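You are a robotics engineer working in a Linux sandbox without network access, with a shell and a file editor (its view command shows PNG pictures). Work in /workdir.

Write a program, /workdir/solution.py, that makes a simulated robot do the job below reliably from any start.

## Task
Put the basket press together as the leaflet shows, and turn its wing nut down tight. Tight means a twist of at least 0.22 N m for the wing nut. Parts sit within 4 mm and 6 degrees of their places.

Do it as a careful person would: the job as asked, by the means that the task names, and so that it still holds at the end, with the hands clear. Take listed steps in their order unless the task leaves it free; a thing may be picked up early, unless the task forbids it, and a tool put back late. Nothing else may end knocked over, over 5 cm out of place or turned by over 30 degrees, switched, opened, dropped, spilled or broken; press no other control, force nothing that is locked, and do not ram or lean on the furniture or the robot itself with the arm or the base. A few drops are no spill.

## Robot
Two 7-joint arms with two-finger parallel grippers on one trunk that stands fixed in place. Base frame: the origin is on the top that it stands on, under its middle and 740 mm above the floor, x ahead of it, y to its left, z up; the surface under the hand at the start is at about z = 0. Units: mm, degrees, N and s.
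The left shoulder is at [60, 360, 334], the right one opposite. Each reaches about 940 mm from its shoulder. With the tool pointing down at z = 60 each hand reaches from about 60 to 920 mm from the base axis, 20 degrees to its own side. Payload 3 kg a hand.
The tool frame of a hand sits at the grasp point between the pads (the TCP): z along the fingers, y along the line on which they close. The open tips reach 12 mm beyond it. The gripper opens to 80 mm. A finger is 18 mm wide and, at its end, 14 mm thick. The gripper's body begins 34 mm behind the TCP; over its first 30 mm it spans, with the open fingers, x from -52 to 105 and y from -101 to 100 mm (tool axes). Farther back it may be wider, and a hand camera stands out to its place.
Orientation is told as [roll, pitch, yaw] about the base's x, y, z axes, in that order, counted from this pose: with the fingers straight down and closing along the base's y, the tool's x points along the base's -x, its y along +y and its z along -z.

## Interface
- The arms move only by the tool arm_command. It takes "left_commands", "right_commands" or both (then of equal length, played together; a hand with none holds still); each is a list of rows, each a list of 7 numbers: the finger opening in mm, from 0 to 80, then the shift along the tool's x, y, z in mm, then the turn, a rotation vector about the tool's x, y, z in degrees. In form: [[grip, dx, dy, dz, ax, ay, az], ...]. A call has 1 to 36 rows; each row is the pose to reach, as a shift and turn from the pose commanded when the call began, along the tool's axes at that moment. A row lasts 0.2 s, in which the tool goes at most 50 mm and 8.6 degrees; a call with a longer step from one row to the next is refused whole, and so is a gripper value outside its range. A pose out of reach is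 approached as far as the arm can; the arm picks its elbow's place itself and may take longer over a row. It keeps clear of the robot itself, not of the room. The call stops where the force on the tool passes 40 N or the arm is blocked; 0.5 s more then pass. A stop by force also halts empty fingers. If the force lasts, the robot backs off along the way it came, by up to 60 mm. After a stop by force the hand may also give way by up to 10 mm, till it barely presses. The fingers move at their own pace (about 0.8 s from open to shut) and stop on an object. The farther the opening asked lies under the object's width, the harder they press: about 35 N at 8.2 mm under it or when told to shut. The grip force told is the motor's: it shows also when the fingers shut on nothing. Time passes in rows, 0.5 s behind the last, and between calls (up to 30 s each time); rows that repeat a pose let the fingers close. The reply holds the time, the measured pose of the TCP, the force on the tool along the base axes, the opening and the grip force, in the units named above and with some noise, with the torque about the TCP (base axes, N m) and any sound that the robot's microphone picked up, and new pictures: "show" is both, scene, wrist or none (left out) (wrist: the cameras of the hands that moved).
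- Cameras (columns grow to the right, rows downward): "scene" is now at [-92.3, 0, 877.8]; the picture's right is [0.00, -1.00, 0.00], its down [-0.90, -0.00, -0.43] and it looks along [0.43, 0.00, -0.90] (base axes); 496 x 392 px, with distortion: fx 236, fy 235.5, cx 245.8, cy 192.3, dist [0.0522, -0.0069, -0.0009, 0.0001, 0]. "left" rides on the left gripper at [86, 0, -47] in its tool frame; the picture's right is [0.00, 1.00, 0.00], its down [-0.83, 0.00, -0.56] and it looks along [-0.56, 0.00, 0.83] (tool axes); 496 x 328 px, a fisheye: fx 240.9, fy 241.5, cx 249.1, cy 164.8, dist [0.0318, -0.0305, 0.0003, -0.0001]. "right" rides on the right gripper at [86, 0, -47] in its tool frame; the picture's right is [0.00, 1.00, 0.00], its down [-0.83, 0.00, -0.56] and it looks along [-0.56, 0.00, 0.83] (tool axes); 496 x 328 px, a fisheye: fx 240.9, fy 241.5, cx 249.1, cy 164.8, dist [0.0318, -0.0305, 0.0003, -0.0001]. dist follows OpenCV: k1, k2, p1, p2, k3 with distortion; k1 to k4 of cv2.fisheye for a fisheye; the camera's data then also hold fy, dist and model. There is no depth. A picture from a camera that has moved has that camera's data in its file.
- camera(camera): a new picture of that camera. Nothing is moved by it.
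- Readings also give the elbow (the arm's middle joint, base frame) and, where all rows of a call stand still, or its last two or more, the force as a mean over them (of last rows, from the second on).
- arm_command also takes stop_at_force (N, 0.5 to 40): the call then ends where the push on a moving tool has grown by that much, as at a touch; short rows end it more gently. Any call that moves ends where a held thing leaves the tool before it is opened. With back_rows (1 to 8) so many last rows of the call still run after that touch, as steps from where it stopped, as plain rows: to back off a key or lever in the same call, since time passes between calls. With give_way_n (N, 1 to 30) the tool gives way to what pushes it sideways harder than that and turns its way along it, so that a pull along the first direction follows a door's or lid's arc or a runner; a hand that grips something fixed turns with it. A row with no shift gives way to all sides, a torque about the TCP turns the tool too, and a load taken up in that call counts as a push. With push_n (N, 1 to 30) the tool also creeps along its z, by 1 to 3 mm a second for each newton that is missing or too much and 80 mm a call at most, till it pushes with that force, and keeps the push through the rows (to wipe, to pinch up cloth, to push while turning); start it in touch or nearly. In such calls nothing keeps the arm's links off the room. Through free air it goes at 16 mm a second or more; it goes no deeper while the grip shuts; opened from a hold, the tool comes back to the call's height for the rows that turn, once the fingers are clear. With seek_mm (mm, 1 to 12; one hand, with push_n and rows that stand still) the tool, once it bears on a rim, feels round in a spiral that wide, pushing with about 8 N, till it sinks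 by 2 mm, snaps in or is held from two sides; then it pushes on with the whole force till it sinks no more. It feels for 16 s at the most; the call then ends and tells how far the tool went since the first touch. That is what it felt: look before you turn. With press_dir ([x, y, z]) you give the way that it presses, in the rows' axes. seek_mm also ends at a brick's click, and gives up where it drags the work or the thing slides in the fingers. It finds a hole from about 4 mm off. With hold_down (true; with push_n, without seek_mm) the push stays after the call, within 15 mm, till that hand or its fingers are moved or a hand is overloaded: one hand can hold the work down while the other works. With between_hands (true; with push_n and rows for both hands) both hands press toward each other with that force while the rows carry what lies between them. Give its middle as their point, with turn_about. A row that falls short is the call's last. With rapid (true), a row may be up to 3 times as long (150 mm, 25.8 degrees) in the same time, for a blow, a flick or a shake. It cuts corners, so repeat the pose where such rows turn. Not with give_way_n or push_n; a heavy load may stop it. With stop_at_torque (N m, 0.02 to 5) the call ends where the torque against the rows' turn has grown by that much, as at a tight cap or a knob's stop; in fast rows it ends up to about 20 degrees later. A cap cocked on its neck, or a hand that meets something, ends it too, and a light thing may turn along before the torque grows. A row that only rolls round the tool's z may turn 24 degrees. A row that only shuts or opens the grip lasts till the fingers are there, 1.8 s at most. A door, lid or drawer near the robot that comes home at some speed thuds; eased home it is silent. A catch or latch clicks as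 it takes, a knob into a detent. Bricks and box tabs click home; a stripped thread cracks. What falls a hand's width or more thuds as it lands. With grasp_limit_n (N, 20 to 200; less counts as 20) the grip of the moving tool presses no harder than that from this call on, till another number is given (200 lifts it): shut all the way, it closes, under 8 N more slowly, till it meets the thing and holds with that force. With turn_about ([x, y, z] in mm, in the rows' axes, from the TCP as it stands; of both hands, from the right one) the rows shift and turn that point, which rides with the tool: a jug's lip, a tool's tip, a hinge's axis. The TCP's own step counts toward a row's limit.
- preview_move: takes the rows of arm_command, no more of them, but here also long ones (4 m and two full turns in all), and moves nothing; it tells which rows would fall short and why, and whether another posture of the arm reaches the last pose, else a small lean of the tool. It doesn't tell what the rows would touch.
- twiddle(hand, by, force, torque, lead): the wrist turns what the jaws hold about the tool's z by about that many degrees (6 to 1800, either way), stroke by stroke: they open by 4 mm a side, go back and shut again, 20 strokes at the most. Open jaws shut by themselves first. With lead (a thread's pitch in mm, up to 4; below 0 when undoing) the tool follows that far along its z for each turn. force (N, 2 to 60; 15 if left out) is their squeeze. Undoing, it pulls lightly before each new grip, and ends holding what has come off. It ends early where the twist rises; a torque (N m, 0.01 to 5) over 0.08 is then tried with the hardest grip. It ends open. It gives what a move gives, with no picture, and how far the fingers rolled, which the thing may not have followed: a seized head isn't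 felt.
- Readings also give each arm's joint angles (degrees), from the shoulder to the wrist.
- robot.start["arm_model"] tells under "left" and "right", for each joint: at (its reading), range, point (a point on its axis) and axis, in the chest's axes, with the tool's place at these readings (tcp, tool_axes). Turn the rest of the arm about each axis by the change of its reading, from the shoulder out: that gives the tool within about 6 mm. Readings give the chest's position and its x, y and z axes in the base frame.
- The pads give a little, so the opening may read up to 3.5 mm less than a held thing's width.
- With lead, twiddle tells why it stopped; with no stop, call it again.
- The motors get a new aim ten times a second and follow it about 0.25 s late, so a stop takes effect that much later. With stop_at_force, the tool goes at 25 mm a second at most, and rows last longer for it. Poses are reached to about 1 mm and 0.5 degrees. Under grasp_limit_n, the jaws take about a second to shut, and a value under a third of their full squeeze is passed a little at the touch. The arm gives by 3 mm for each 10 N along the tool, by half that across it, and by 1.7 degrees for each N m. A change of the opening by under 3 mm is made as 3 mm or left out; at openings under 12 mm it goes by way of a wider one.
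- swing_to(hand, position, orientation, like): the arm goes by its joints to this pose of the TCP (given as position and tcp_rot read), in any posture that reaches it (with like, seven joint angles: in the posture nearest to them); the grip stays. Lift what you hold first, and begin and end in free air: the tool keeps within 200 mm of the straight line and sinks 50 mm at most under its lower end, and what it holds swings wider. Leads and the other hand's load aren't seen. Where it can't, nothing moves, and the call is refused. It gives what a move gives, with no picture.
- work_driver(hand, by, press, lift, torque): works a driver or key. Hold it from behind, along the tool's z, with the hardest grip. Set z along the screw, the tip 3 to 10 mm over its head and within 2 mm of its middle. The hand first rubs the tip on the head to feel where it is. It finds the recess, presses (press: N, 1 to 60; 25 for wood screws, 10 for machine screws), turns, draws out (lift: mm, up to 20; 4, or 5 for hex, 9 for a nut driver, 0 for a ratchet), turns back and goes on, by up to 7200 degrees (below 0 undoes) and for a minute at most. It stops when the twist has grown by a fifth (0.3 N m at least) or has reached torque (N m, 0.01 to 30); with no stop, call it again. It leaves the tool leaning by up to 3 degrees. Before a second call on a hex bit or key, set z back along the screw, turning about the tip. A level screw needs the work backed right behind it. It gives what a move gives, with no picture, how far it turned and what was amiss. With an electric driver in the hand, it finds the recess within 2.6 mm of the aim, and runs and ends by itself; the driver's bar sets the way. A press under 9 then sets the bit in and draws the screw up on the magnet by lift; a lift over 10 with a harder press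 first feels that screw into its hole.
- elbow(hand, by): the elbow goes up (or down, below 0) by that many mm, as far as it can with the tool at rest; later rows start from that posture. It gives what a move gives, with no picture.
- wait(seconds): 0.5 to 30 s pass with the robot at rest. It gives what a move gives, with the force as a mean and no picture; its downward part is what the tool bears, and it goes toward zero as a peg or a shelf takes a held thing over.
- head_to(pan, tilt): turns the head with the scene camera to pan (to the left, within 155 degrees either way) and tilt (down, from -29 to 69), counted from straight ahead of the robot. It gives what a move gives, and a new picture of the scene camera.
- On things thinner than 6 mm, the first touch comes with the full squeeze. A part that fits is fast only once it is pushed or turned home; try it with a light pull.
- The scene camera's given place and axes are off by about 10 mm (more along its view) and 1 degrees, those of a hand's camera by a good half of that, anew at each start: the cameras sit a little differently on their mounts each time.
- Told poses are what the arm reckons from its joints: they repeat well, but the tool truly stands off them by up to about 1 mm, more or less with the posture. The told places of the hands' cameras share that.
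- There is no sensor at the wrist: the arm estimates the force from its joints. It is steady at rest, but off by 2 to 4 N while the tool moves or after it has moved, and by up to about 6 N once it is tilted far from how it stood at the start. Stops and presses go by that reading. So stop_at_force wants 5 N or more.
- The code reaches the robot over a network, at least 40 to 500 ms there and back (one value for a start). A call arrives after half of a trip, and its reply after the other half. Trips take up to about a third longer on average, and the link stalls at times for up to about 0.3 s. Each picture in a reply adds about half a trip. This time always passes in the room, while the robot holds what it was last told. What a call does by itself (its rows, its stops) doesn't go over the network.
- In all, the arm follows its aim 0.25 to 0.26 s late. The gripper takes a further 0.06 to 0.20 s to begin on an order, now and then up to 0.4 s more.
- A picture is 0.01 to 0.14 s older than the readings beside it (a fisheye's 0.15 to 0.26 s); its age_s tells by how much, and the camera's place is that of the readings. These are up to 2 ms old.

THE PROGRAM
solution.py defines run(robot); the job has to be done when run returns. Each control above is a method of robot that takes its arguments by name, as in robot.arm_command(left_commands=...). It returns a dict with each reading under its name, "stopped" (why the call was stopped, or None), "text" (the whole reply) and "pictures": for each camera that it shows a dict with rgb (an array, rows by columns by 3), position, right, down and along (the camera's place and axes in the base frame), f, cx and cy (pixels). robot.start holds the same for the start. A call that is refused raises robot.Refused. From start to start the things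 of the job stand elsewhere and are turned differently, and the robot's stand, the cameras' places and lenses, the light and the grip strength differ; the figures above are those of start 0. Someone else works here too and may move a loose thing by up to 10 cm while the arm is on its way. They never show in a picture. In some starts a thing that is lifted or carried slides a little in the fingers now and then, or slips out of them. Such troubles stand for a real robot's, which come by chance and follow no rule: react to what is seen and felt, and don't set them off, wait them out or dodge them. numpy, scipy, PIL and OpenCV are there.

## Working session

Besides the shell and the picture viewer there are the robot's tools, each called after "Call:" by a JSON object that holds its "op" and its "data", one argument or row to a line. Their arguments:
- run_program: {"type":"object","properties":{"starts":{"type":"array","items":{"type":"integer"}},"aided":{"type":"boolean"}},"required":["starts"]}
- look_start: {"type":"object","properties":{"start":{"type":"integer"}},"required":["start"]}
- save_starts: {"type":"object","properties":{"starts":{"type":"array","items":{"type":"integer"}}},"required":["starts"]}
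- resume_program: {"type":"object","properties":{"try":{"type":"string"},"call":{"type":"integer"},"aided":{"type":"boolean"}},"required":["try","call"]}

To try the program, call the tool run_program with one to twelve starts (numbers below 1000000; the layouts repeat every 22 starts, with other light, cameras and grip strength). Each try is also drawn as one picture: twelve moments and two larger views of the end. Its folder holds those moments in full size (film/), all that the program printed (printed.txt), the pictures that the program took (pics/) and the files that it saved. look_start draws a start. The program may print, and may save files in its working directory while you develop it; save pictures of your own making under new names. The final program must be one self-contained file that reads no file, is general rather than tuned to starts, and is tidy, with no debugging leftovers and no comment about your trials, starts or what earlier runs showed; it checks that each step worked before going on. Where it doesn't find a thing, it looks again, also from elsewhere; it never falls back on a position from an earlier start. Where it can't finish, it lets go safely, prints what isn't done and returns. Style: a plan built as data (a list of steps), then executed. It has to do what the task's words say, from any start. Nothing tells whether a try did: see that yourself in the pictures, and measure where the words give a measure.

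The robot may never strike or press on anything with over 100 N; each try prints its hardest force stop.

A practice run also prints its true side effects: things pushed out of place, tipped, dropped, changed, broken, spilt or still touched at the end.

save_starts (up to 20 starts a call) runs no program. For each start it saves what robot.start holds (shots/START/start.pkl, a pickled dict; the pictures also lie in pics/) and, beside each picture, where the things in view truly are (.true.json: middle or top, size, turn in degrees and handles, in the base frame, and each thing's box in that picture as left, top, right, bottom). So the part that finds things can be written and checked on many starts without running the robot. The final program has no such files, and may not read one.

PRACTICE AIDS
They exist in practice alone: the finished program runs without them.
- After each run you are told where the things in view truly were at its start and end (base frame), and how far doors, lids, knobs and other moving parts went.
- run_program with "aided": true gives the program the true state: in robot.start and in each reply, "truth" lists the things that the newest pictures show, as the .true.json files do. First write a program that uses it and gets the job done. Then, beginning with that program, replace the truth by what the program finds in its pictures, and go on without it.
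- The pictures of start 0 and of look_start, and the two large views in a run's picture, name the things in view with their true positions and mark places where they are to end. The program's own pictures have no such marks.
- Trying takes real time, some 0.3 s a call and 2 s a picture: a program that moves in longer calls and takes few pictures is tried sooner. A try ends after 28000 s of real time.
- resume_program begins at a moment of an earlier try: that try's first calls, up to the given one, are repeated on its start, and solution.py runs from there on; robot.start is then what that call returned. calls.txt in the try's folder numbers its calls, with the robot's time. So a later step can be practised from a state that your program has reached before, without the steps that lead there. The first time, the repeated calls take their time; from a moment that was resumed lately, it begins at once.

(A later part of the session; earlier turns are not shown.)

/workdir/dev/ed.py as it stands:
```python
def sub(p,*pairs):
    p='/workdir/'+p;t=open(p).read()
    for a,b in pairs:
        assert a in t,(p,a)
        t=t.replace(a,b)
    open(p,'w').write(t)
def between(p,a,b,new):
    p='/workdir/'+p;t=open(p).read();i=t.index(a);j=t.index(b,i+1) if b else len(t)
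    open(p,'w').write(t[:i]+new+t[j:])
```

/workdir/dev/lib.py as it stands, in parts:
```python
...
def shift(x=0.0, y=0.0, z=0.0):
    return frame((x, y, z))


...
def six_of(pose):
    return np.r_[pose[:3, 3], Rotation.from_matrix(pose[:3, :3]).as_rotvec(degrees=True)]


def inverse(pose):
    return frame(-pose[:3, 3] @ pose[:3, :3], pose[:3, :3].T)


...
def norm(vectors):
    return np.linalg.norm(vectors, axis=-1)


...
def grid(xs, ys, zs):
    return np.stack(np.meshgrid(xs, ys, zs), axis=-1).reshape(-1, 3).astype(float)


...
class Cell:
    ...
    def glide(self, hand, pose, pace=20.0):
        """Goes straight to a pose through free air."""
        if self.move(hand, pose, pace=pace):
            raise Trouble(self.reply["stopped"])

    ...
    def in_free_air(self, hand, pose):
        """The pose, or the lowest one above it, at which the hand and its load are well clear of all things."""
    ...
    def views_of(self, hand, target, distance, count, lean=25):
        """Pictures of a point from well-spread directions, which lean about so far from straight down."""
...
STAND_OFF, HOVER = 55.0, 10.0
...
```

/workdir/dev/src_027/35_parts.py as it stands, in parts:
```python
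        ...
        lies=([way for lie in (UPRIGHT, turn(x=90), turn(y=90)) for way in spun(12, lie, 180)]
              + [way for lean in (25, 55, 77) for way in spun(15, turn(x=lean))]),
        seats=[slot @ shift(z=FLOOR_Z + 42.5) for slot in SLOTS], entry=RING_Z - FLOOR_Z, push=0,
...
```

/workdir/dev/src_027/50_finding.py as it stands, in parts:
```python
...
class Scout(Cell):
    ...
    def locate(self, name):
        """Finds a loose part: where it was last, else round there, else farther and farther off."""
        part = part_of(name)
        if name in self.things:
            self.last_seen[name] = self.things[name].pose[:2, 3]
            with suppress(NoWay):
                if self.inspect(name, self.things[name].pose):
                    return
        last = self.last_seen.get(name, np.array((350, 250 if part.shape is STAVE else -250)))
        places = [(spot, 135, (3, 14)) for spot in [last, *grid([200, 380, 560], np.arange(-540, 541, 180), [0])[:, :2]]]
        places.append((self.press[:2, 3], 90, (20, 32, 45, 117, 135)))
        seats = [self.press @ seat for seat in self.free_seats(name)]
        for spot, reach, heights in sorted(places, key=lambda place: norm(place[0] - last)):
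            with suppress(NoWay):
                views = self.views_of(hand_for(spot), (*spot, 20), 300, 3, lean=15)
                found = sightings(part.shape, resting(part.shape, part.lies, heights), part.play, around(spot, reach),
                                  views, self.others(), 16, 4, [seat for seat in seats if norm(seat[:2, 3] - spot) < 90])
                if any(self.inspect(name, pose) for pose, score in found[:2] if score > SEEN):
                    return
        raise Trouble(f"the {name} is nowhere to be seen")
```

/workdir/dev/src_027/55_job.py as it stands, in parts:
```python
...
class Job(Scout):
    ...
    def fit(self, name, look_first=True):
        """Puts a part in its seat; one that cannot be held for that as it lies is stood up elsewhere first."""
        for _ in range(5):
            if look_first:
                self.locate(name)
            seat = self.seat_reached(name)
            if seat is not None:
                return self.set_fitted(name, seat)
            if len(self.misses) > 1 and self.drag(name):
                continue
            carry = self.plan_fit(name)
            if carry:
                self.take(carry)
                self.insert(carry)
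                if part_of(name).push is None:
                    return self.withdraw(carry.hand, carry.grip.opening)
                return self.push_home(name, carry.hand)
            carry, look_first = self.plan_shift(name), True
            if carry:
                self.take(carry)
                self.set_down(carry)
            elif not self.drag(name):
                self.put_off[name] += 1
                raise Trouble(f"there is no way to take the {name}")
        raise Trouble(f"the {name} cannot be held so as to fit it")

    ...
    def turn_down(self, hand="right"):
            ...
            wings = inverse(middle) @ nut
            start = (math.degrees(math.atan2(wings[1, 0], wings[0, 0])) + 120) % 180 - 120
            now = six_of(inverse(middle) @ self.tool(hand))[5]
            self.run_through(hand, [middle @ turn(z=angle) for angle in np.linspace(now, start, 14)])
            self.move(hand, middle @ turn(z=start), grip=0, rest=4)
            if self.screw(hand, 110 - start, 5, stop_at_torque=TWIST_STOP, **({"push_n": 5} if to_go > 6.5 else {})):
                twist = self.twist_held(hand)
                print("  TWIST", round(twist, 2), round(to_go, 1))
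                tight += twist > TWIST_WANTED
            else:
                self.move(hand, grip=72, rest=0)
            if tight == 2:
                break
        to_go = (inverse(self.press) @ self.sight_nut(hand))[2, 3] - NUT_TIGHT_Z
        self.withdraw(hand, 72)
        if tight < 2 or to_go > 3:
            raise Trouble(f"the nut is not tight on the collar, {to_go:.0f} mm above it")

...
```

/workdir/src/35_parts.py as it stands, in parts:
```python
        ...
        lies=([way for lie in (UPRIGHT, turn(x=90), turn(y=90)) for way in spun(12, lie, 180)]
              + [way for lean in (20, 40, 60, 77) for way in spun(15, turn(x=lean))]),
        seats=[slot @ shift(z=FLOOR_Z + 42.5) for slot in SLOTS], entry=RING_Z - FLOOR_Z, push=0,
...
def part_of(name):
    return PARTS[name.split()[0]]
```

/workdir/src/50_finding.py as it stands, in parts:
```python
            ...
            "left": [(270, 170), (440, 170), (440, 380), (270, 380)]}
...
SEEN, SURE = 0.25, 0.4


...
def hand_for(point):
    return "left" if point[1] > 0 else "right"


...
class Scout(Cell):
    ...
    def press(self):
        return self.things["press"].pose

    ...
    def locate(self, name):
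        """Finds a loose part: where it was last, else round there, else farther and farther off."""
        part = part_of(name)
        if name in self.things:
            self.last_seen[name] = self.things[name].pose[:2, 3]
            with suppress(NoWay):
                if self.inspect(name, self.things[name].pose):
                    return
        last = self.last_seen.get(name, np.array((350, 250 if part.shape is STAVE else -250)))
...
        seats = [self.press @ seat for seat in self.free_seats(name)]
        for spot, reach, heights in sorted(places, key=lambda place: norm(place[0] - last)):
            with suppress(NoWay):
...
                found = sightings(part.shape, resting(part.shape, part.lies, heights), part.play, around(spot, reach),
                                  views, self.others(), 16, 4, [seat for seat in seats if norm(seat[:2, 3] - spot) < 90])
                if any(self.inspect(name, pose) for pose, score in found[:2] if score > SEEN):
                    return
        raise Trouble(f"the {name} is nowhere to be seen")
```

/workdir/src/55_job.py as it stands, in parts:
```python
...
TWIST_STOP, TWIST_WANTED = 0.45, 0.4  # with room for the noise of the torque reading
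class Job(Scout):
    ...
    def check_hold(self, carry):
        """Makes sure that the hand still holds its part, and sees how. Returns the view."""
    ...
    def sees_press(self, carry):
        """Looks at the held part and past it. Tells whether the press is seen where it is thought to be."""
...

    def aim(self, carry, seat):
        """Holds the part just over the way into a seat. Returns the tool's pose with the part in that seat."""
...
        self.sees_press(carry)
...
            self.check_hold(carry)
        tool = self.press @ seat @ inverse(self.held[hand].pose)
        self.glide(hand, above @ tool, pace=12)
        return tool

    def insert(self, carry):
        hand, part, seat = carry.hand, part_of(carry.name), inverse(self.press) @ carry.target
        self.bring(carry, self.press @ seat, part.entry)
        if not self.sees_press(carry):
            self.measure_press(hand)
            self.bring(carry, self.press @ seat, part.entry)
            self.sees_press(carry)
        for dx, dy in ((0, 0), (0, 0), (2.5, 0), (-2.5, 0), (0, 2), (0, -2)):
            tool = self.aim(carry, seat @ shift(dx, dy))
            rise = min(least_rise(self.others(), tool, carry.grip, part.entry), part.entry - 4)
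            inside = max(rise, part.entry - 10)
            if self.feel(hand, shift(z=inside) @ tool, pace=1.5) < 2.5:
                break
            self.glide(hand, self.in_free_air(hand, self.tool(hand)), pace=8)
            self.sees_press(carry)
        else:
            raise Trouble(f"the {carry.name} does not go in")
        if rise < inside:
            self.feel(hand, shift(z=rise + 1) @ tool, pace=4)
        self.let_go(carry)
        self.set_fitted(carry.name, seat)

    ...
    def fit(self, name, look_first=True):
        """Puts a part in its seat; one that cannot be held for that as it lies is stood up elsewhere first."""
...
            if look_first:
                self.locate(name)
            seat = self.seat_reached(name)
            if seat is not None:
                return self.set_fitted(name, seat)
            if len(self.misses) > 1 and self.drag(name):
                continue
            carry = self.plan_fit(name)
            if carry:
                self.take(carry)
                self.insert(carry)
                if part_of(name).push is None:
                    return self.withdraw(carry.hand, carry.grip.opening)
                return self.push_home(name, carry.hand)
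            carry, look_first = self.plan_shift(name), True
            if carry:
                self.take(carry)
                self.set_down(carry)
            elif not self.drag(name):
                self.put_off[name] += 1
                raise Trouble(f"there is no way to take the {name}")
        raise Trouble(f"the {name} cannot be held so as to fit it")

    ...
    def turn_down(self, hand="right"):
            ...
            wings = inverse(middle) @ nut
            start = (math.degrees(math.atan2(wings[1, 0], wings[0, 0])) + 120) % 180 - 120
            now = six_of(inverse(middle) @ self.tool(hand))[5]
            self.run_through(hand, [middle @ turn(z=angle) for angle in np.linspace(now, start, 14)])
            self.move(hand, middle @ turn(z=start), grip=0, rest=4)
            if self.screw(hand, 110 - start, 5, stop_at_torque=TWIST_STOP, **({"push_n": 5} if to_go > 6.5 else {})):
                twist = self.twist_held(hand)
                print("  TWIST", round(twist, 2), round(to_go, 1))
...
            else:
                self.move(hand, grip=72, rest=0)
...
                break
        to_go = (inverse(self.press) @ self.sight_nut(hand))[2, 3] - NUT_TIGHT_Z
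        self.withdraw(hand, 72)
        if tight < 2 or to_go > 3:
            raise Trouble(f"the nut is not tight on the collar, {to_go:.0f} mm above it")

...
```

View /tmp/m1.png

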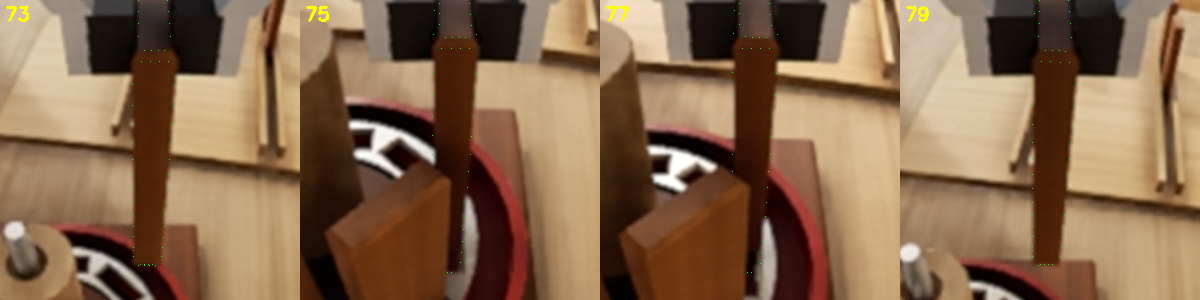

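```bash
cd /workdir; export PYTHONPATH=$PYTHONPATH:/workdir/dev OMP_NUM_THREADS=1
sed -n 150,158p runs/027_start11/log.txt | grep -v sees_press | cut -c1-175; grep -n "^ *27[5-9]" runs/027_start11/calls.txt | cut -c1-200; grep -h "SOUND\|KEY" runs/027_*/log.txt | awk '{$2="";print}' | cut -c1-70 | sed 's/[0-9.-]\+/N/g' | sort | uniq -c | sort -rn | head -8; dev/lg 027_start16 | grep "drag nut\|plan nut" | cut -c1-110
python3 - <<'P'
from ed import *
between('src/55_job.py','    def aim(self','    def insert(self','''    def aim(self, carry, seat):
        """Holds the part just over the way into a seat. Returns the tool's pose with the part in that seat."""
        hand, above = carry.hand, shift(z=part_of(carry.name).entry + HOVER)
        before = self.held[hand]
        self.glide(hand, above @ self.press @ seat @ inverse(before.pose), pace=12)
        self.sees_press(carry)
        if norm(six_of(inverse(before.pose) @ self.held[hand].pose)) > 2.5:
            # So near the press the part is half hidden: a slide counts only if it is seen from higher up too.
            self.held[hand] = before
            self.glide(hand, self.in_free_air(hand, self.tool(hand)), pace=12)
            self.check_hold(carry)
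        tool = self.press @ seat @ inverse(self.held[hand].pose)
        self.glide(hand, above @ tool, pace=12)
        return tool

''')
sub('src/55_job.py',("tight += twist > TWIST_WANTED","tight += (twist > TWIST_WANTED) + (twist > 1.5 * TWIST_WANTED)"),("if tight == 2:","if tight >= 2:"),
("        for _ in range(5):\n            if look_first","        for _ in range(8):\n            if look_first"))
sub('src/35_parts.py',("for lean in (25, 55, 77)","for lean in (20, 40, 60, 77)"))
sub('src/50_finding.py',
("""        places = [(spot, 135, (3, 14)) for spot in [last, *grid([200, 380, 560], np.arange(-540, 541, 180), [0])[:, :2]]]
        places.append((self.press[:2, 3], 90, (20, 32, 45, 117, 135)))
""","""        table = grid([200, 380, 560], np.arange(-540, 541, 180), [0])[:, :2]
        places = [(spot, 135, (3, 14)) for spot in [last, *table]] + 2 * [(self.press[:2, 3], 90, PRESS_LEVELS)]
"""),
("views = self.views_of(hand_for(spot), (*spot, 20), 300, 3, lean=15)","aside = (*spot + self.random.uniform(-30, 30, 2), 20)\n                views = self.views_of(hand_for(aside), aside, 300, 3, lean=self.random.uniform(10, 30))"),
("SEEN, SURE = 0.25, 0.4\n","PRESS_LEVELS = (20, 32, 45, 117, 135)  # heights at which a part may come to lie on the press\nSEEN, SURE = 0.25, 0.4\n"))
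P
dev/build.sh dev/debug.py dev/x0.py
```

```text
  #69 check_hold STAVE 0.80 at [275.   51.4  97.8] tilt 0.2 d [ 0.  -0.2 -0.  -0.3  0.  -0. ] err [-0.  -0.6 -0.2] true tilt 0
    c274 l {'stop_at_force': 10} p[275.0, 51.1, 123.5] f[-0.2, 0.6, 1.8] t[-0.15, 0.04, 0.19] w8.2  
    c278 l {'stop_at_force': 10} p[275.1, 50.6, 127.5] f[0.9, -0.5, 0.8] t[0.15, 0.15, 0.11] w0.0 stopped in row 8 (left hand): the force on the tool passed its limit a 
    c279 l {'stop_at_force': 10} p[275.4, 50.1, 127.4] f[0.1, 0.2, -0.6] t[0.08, 0.02, 0.08] w0.0 stopped in row 4 (left hand): the force on the tool changed by as much 
  PUSHED stave 6 0.4
== fill stave slot 7 after call 281 clock 551.3
  plan stave 7 (6.6, 'right', 'grip', 2, 'to', [244.0, 68.0, 72.0]) 0.4s
275:275 542.4 s arm_command
276:276 543.6 s arm_command
277:277 545.5 s arm_command
278:278 547.5 s arm_command
279:279 549.0 s arm_command
      1 SOUND  thud
      1 KEY  heard thud
  drag nut ('right', [172.0, -395.0, 39.0], [-0.8, 0.21, -0.56], [-30.0, -63.0, 0.0]) 36.1s
  drag nut ('right', [174.0, -402.0, 38.0], [-0.72, 0.41, -0.56], [8.0, -18.0, 0.0]) 45.0s
  drag nut ('right', [178.0, -415.0, 38.0], [-0.59, 0.59, -0.56], [8.0, -18.0, 0.0]) 38.4s
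  drag nut ('right', [182.0, -418.0, 39.0], [-0.64, 0.37, -0.67], [8.0, -18.0, 0.0]) 44.3s
  drag nut ('right', [184.0, -431.0, 40.0], [-0.64, 0.37, -0.67], [8.0, -18.0, 0.0]) 48.8s
  drag nut ('right', [183.0, -433.0, 40.0], [-0.15, 0.55, -0.82], [-30.0, -63.0, 0.0]) 36.9s
  plan nut (16.8, 'right', 'grip', 816, 'to', [460.0, 20.0, 14.0]) 2.5s
  plan nut (6.7, 'right', 'grip', 812, 'to', [420.0, 80.0, 13.0]) 6.2s
  plan nut (14.0, 'right', 'grip', 444, 'to', [420.0, -340.0, 27.0]) 16.9s
  plan nut (2.8, 'right', 'grip', 0, 'to', [263.0, -3.0, 161.0]) 0.6s
```

```bash
cd /workdir && wc -l src/* && cat dev/build.sh && cat src/00_head.py src/10_shapes.py src/20_body.py
```

```text
   93 src/00_head.py
  133 src/10_shapes.py
  108 src/20_body.py
  293 src/30_vision.py
   87 src/35_parts.py
  223 src/40_motion.py
  139 src/45_planning.py
  168 src/50_finding.py
  327 src/55_job.py
   26 src/60_plan.py
 1597 total
#!/bin/bash
# build.sh [extra files]: joins src/*.py (and extras) into solution.py; always refreshes dev/lib.py
cd /workdir
python3 - "$@" <<'P'
import glob,sys
t='\n\n\n'.join(open(f).read().strip('\n') for f in sorted(glob.glob('src/*.py')))+'\n'
open('dev/lib.py','w').write(t)
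open('solution.py','w').write(t+''.join('\n\n'+open(f).read() for f in sys.argv[1:]))
P
"""Puts the basket press together as its leaflet shows and turns the wing nut down tight.

Things are found by matching the edges of their shapes in the cameras' pictures. For each part a grasp is
planned that suits both the place where it lies and its seat. The job itself is the list PLAN at the end.
Units: mm, degrees, N, N m. A pose is a 4 x 4 matrix, in the base frame unless said otherwise.
"""
import math
from collections import Counter, namedtuple
from contextlib import suppress
from itertools import islice, product

import cv2
import numpy as np
from scipy.spatial.transform import Rotation


class Trouble(Exception):
    """A step did not work as planned."""


class NoWay(Trouble):
    """An arm cannot get to where it is wanted."""


# ---------------------------------------------------------------- poses

def frame(position=(0, 0, 0), axes=np.eye(3)):
    pose = np.eye(4)
    pose[:3, :3], pose[:3, 3] = axes, position
    return pose


def shift(x=0.0, y=0.0, z=0.0):
    return frame((x, y, z))


def turn(x=0.0, y=0.0, z=0.0):
    return frame(axes=Rotation.from_rotvec([x, y, z], degrees=True).as_matrix())


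def step_of(six):
    """The pose, or poses, made of a shift and a rotation vector."""
    six = np.asarray(six, float)
    pose = np.zeros(six.shape[:-1] + (4, 4))
    turns = Rotation.from_rotvec(six[..., 3:].reshape(-1, 3), degrees=True)
    pose[..., :3, :3] = turns.as_matrix().reshape(six.shape[:-1] + (3, 3))
    pose[..., :3, 3], pose[..., 3, 3] = six[..., :3], 1.0
    return pose


def six_of(pose):
    return np.r_[pose[:3, 3], Rotation.from_matrix(pose[:3, :3]).as_rotvec(degrees=True)]


def inverse(pose):
    return frame(-pose[:3, 3] @ pose[:3, :3], pose[:3, :3].T)


def placed(pose, points):
    """Points given in a pose (or in each of many poses), seen from outside."""
    return np.asarray(points, float) @ np.swapaxes(pose[..., :3, :3], -1, -2) + pose[..., None, :3, 3]


def norm(vectors):
    return np.linalg.norm(vectors, axis=-1)


def unit(vectors):
    return vectors / (norm(vectors)[..., None] + 1e-12)


def angle_between(a, b):
    return math.degrees(math.acos(np.clip(np.dot(a, b), -1, 1)))


def tilt_of(pose):
    return angle_between(pose[:3, 2], (0, 0, 1))


def level(pose):
    """The pose on the table under this one, without its tilt."""
    return shift(*pose[:2, 3]) @ turn(z=math.degrees(math.atan2(pose[1, 0], pose[0, 0])))


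FINGERS_DOWN = turn(y=180)


def tool_pose(position, orientation):
    return frame(position, Rotation.from_euler("xyz", orientation, degrees=True).as_matrix()) @ FINGERS_DOWN


def orientation_of(pose):
    return Rotation.from_matrix((pose @ FINGERS_DOWN)[:3, :3]).as_euler("xyz", degrees=True)
# ---------------------------------------------------------------- shapes

def circle(radius, z):
    """Edge samples of a circle about the z axis: rows of a point and its tangent."""
    a = np.linspace(0, 2 * np.pi, int(np.clip(1.6 * radius, 14, 56)), endpoint=False)
    return np.c_[radius * np.cos(a), radius * np.sin(a), np.full_like(a, z), -np.sin(a), np.cos(a), 0 * a]


def line(start, end, count=None):
    start, way = np.asarray(start, float), np.subtract(end, start, dtype=float)
    count = count or int(np.clip(norm(way) / 6, 4, 20))
    return np.c_[start + np.outer((np.arange(count) + 1) / (count + 1), way), np.tile(unit(way), (count, 1))]


def loop(corners):
    return np.vstack([line(a, b) for a, b in zip(corners, np.roll(corners, -1, axis=0))])


def rectangle(x, y, z, pose=np.eye(4)):
    return loop(placed(pose, [(-x, -y, z), (x, -y, z), (x, y, z), (-x, y, z)]))


def spread_out(points, count):
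    """Some of the points, from the first on, each as far as can be from those before it."""
    chosen = points[:1]
    while len(chosen) < min(count, len(points)):
        chosen = np.vstack([chosen, points[norm(points[:, None] - chosen).min(1).argmax()]])
    return chosen


class Tube:
    """A cylinder about the z axis, with a bore if its inner radius is above zero."""

    def __init__(self, inner, outer, low, high):
        self.inner, self.outer, self.low, self.high = inner, outer, low, high
        self.edges = np.vstack([circle(r, z) for r in (inner, outer) if r for z in (low, high)])

    def distance(self, points):
        r = np.hypot(points[..., 0], points[..., 1])
        across = np.maximum(r - self.outer, self.inner - r) if self.inner else r - self.outer
        along = np.maximum(points[..., 2] - self.high, self.low - points[..., 2])
        return np.where((across > 0) & (along > 0), np.hypot(across, along), np.maximum(across, along))

    def contour(self, eye):
        """The two lines along which a look from the eye grazes the wall."""
        far = math.hypot(eye[0], eye[1])
        if far <= self.outer:
            return []
        middle, half = math.atan2(eye[1], eye[0]), math.acos(self.outer / far)
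        feet = [(self.outer * math.cos(a), self.outer * math.sin(a)) for a in (middle - half, middle + half)]
        return [line((*foot, self.low), (*foot, self.high)) for foot in feet]


class Prism:
    """A convex polygon in the x-z plane, drawn out along y."""

    def __init__(self, polygon, y_from, y_to):
        ends = [np.array([(x, y, z) for x, z in polygon], float) for y in (y_from, y_to)]
        self.edges = np.vstack([loop(ends[0]), loop(ends[1])] + [line(a, b) for a, b in zip(*ends)])
        sides = unit(np.cross(np.roll(ends[0], -1, axis=0) - ends[0], (0, 1, 0)))
        sides *= np.sign(((ends[0] - ends[0].mean(0)) * sides).sum(1))[:, None]
        self.normals = np.vstack([sides, (0, -1, 0), (0, 1, 0)])
        self.offsets = np.r_[(sides * ends[0]).sum(1), -y_from, y_to]

    def distance(self, points):
        heights = self.normals @ points.reshape(-1, 3).T - self.offsets[:, None]
        return heights.max(0).reshape(points.shape[:-1])

    def contour(self, eye):
        return []


def box(x_from, x_to, y_from, y_to, low, high):
    return Prism([(x_from, low), (x_to, low), (x_to, high), (x_from, high)], y_from, y_to)


class Shape:
    """Solids, with the edges and the tint (ranges of hue and saturation) that they show in a picture."""

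    def __init__(self, solids, edges=None, tint=None):
        self.solids, self.tint = solids, tint
        self.surface = np.vstack([solid.edges[:, :3] for solid in solids])
        self.edges = np.vstack(edges or [solid.edges for solid in solids])
        self.radius = norm(self.surface).max() + 2
        points = np.random.default_rng(0).uniform(self.surface.min(0), self.surface.max(0), (1500, 3))
        self.core = spread_out(points[self.distance(points) < -1.2], 40)

    def distance(self, points):
        return np.minimum.reduce([solid.distance(points) for solid in self.solids])

    def outline(self, eye):
        return np.vstack([self.edges] + [edge for solid in self.solids for edge in solid.contour(eye)])


def distance_to(things, points, limit=60.0):
    """How far each point is from the nearest of some (shape, pose) pairs, up to a limit."""
    flat = points.reshape(-1, 3)
    nearest = np.full(len(flat), limit)
    for shape, pose in things:
        way = flat - pose[:3, 3]
        near = np.einsum("ij,ij->i", way, way) < (shape.radius + limit) ** 2
        if near.any():
            nearest[near] = np.minimum(nearest[near], shape.distance(way[near] @ pose[:3, :3]))
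    return nearest.reshape(points.shape[:-1])


# The press has its origin on the table under the spindle; every loose part has it in its middle.
FLOOR_Z, RING_Z, SPINDLE_TOP, SLOT_RADIUS, PITCH = 30.0, 45.5, 154.0, 47.0, 1.5
SLOTS = [turn(z=45 * k) @ shift(y=SLOT_RADIUS) for k in range(8)]
PRESS = Shape(
    [box(-94.5, 94.5, -84.5, 84.5, 0, 18), Tube(71.6, 76.8, 18, 43.5), Tube(38.3, 58.1, 18, 43.4),
     Tube(0, 4.8, FLOOR_Z, SPINDLE_TOP)],
    [rectangle(94.5, 84.5, 18), circle(71.6, 43.5), circle(76.8, 43.5), circle(38.3, RING_Z), circle(58.1, RING_Z),
     circle(3.4, SPINDLE_TOP)] + [rectangle(14.7, 5.1, 43.4, slot) for slot in SLOTS])
PLATE = Shape([Tube(0, 36, -15, -1.5), Tube(0, 16, -1.5, 15)],
              [circle(*pair) for pair in ((5.7, -15), (36, -15), (36, -1.5), (16, -1.5), (16, 15), (5.7, 15))],
              (32, 51, 0.42, 1.3))
BLOCK = Shape([Tube(0, 18.8, -35, 35)], [circle(r, z) for r in (8.7, 18.7) for z in (-35, 35)], (44, 72, 0.28, 0.95))
COLLAR = Shape([Tube(5.5, 16, -5, 5)], [circle(r, z) for r in (7.5, 16) for z in (-5, 5)], (64, 95, 0.55, 2))
HOOP = Shape([Tube(43, 59, 4, 7), Tube(55, 59, -7, 4)], [circle(43, 7), circle(59, 7), circle(59, -7)], (-180, 180, -1, 0.38))
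STAVE = Shape([box(-14, 14, -4.5, 4.5, -40.7, 40.7), box(-12.7, 12.7, -3.3, 3.3, -42.5, 42.5)],
              [rectangle(12.7, 3.3, z) for z in (-42.5, 42.5)] + [box(-14, 14, -4.5, 4.5, -40.7, 40.7).edges],
              (42, 60, 0.6, 1.6))
WING = [(11, -9.5), (29, -4.5), (29, 13), (20.5, 13.5), (11, 6)]
NUT = Shape([Tube(5.3, 12, -13.5, 6.5), Prism(WING, -4, 4), Prism([(-x, z) for x, z in WING], -4, 4)],
            tint=(-10, 28, 0.3, 2.5))
BOARD = Shape([box(-145, 145, -120, 120, 0, 10)])
RACK = Shape(BOARD.solids + [box(x - 2.7, x + 2.7, -110, 110, 10, 24) for x in (-38, -22, 82, 98)], [BOARD.edges])
LEAFLET = Shape([Prism([(-96, 0), (96, 0), (45, 265)], -210, 210)],
                [loop([(-96, -210, 0), (-96, 210, 0), (45, 210, 265), (45, -210, 265)])], (-180, 180, -1, 0.33))
KEEP_OUT = Shape([box(0, 900, -900, 900, 0, 280)])
GLASS = Shape([Tube(25.5, 28, 88, 92), Tube(0, 23, 10, 60)], [circle(25.5, 92), circle(28, 92)])
HOLDER = Shape([Tube(26.5, 29.5, 10, 48)], [circle(26.5, 48), circle(29.5, 48)])
# ---------------------------------------------------------------- the robot's body

# The left arm is the mirror image of the right one. Joints and links are given for the right arm stretched
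# upward, from its shoulder: a joint as its axis (1 is y, 2 is z) and its offset from the joint before it.
SHOULDER = np.array([60.0, -360.0, 334.0])
JOINTS = [(2, (0, 0, 0)), (1, (0, 0, 0)), (2, (0, 0, 316)), (1, (82.5, 0, 0)), (2, (-82.5, 0, 384)),
          (1, (0, 0, 0)), (2, (-88, 0, 207))]
JOINT_RANGE = np.array([(-164, 164), (-99, 99), (-164, 164), (6, 174), (-164, 164), (-15, 179), (-209, 119)])
MIRROR = {"right": np.eye(4), "left": np.diag([1.0, -1, 1, 1])}
OTHER = {"left": "right", "right": "left"}
# Balls that cover the arm: link, middle in that link's frame, radius. The last link's frame is the tool's.
BALLS = np.array(
    [(0, 0, -72, 0, 57), (0, 0, -25, -30, 60), (1, 0, 72, 0, 57), (1, 0, 25, 50, 60), (1, 0, 0, 120, 60),
     (1, 0, 0, 170, 60), (2, 0, 0, -100, 60), (2, 15, 10, -55, 55), (2, 82, 58, 0, 55), (3, 0, -58, 0, 55),
     (3, 0, 0, 0, 55), (3, -70, -10, 55, 55), (3, -82, 0, 100, 58), (4, 0, 0, -220, 58), (4, 0, 45, -175, 48),
     (4, 0, 80, -125, 36), (4, 0, 90, -70, 36), (4, 0, 75, 0, 54), (5, 0, 0, 0, 50), (5, -85, 0, 15, 48),
     (5, -85, 0, -35, 50), (6, 0, 0, -140, 48), (6, 38, -50, -128, 28), (6, -38, 0, -60, 26),
     (6, 55, 0, -82, 14), (6, 93, 0, -60, 20), (6, 0, -42, -12, 26), (6, 0, 42, -12, 26), (6, 0, 0, -10, 24)]
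    + [(6, 0, y, z, 34) for y in (-75, -25, 25, 75) for z in (-58, -90)], float)
BALL_LINK, BALL_RADIUS = BALLS[:, 0].astype(int), BALLS[:, 4]
COLUMN = Shape([Tube(0, 71, 0, 100), Tube(0, 65, 100, 135), Tube(0, 58, 135, 334), box(-160, -45, -95, 95, 0, 100)])
MAST = Shape([Tube(0, 70, 0, 150), Tube(0, 35, 150, 900)])
TRUNK = [(COLUMN, shift(60, -360)), (COLUMN, shift(60, 360)), (MAST, np.eye(4))]
TRUNK_MARGIN = 30.0  # the robot keeps its hands so far from its own body
CAMERA_MOUNT = frame((86.5, 0, -47.3), np.array([(0, 1, 0), (-0.8274, 0, -0.5616), (-0.5616, 0, 0.8274)]).T)


def spin(axis, degrees):
    """Rotation matrices about y (axis 1) or z (axis 2), for an array of angles."""
    a = np.radians(degrees)
    i, j = (2, 0) if axis == 1 else (0, 1)
    out = np.zeros(np.shape(a) + (3, 3))
    out[..., axis, axis] = 1
    out[..., i, i] = out[..., j, j] = np.cos(a)
    out[..., j, i], out[..., i, j] = np.sin(a), -np.sin(a)
    return out


def link_poses(hand, postures):
    """The poses of the seven links, for each row of joint angles."""
    pose, links = frame(SHOULDER), []
    for (axis, offset), angles in zip(JOINTS, np.atleast_2d(postures).T):
        joint = np.tile(frame(offset), (len(angles), 1, 1))
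        joint[:, :3, :3] = spin(axis, angles)
        pose = pose @ joint
        links.append(pose)
    return MIRROR[hand] @ np.stack(links, axis=1) @ MIRROR[hand]


def arm_balls(hand, postures):
    links = link_poses(hand, postures)[:, BALL_LINK]
    return np.einsum("pbij,bj->pbi", links[..., :3, :3], BALLS[:, 1:4] @ MIRROR[hand][:3, :3]) + links[..., :3, 3]


def postures_for(hand, pose):
    """All postures that give the tool this pose, with the last joint taken in small steps."""
    pose = MIRROR[hand] @ pose @ MIRROR[hand]
    q7 = np.tile(np.arange(*JOINT_RANGE[6], 1.5), 2)
    branch = np.repeat([1, -1], len(q7) // 2)
    link6 = pose[:3, :3] @ spin(2, -q7)
    wrist = pose[:3, 3] - link6 @ JOINTS[6][1] - SHOULDER
    upper, fore = np.add(JOINTS[2][1], JOINTS[3][1]), np.array(JOINTS[4][1])
    straight = angle_between(unit(upper), unit(fore))
    with np.errstate(invalid="ignore"):
        bend = (norm(wrist) ** 2 - upper @ upper - fore @ fore) / (2 * norm(upper) * norm(fore))
        q4 = straight + np.degrees(np.arccos(bend))
        in4, in6 = spin(1, -q4) @ upper + fore, np.einsum("pij,pi->pj", link6, wrist)
        q6 = np.degrees(branch * np.arccos(in4[:, 2] / np.hypot(in6[:, 0], in6[:, 2]))
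                        - np.arctan2(in6[:, 0], in6[:, 2]))
    in5 = np.einsum("pij,pj->pi", spin(1, q6), in6)
    q5 = np.degrees(np.arctan2(0, in4[:, 0]) - np.arctan2(in5[:, 1], in5[:, 0]))
    link3 = link6 @ spin(1, -q6) @ spin(2, -q5) @ spin(1, -q4)
    q1 = np.degrees(np.arctan2(link3[:, 1, 2], link3[:, 0, 2]))
    q2 = np.degrees(np.arccos(np.clip(link3[:, 2, 2], -1, 1)))
    q3 = np.degrees(np.arctan2(link3[:, 2, 1], -link3[:, 2, 0]))
    found = np.r_[np.c_[q1, q2, q3, q4, q5, q6, q7], np.c_[q1 + 180, -q2, q3 + 180, q4, q5, q6, q7]]
    found[:, :6] = (found[:, :6] + 180) % 360 - 180
    return found[((found > JOINT_RANGE[:, 0]) & (found < JOINT_RANGE[:, 1])).all(1)]


def grid(xs, ys, zs):
    return np.stack(np.meshgrid(xs, ys, zs), axis=-1).reshape(-1, 3).astype(float)


HAND_BODY = np.vstack(
    [grid(np.linspace(-18, 18, 7), np.linspace(-100, 100, 33), [-34]),
     grid([-22, 22], np.linspace(-102, 102, 27), [-44]), grid([-28, 28], np.linspace(-102, 102, 15), [-62, -90]),
     grid([-52, -44, -36, -28], np.linspace(-17, 17, 5), [-42]), grid([-52], [-17, 0, 17], [-60, -78]),
     placed(CAMERA_MOUNT, grid([-13, 0, 13], [-13, 0, 13], [0, -13, -27])),
     line((25, 0, -88), (85, 0, -64), 10)[:, :3]])


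def finger_points(opening):
    half = np.vstack([grid([-9, 0, 9], [0, 7, 14], [-4, 4, 12]), grid([-10, 0, 10], [12, 20], [-10]),
                      grid([-10, 0, 10], [18, 26], [-17, -27])]) + (0, opening / 2, 0)
    return np.vstack([half, half * (1, -1, 1)])


def fingers(opening):
    """The fingers as the hand's camera sees them; the edges are those of the black pads."""
    solids, edges = [box(-20, 20, -103, 103, -90, -33)], []
    for side in (-1, 1):
        def y(depth):
            return side * (opening / 2 + depth)
        solids += [box(-9, 9, *sorted((y(0), y(15))), -5.5, 11.5), box(-10, 10, *sorted((y(8), y(27))), -34, -5.5)]
        edges += [line((8.75, y(9.5), -4), (8.75, y(9.5), 10.5), 12), line((8.75, y(1), 10.8), (8.75, y(9), 10.8), 8),
                  line((-8.75, y(1), -4.2), (-8.75, y(7), -4.2), 6)]
    return Shape(solids, edges)
```

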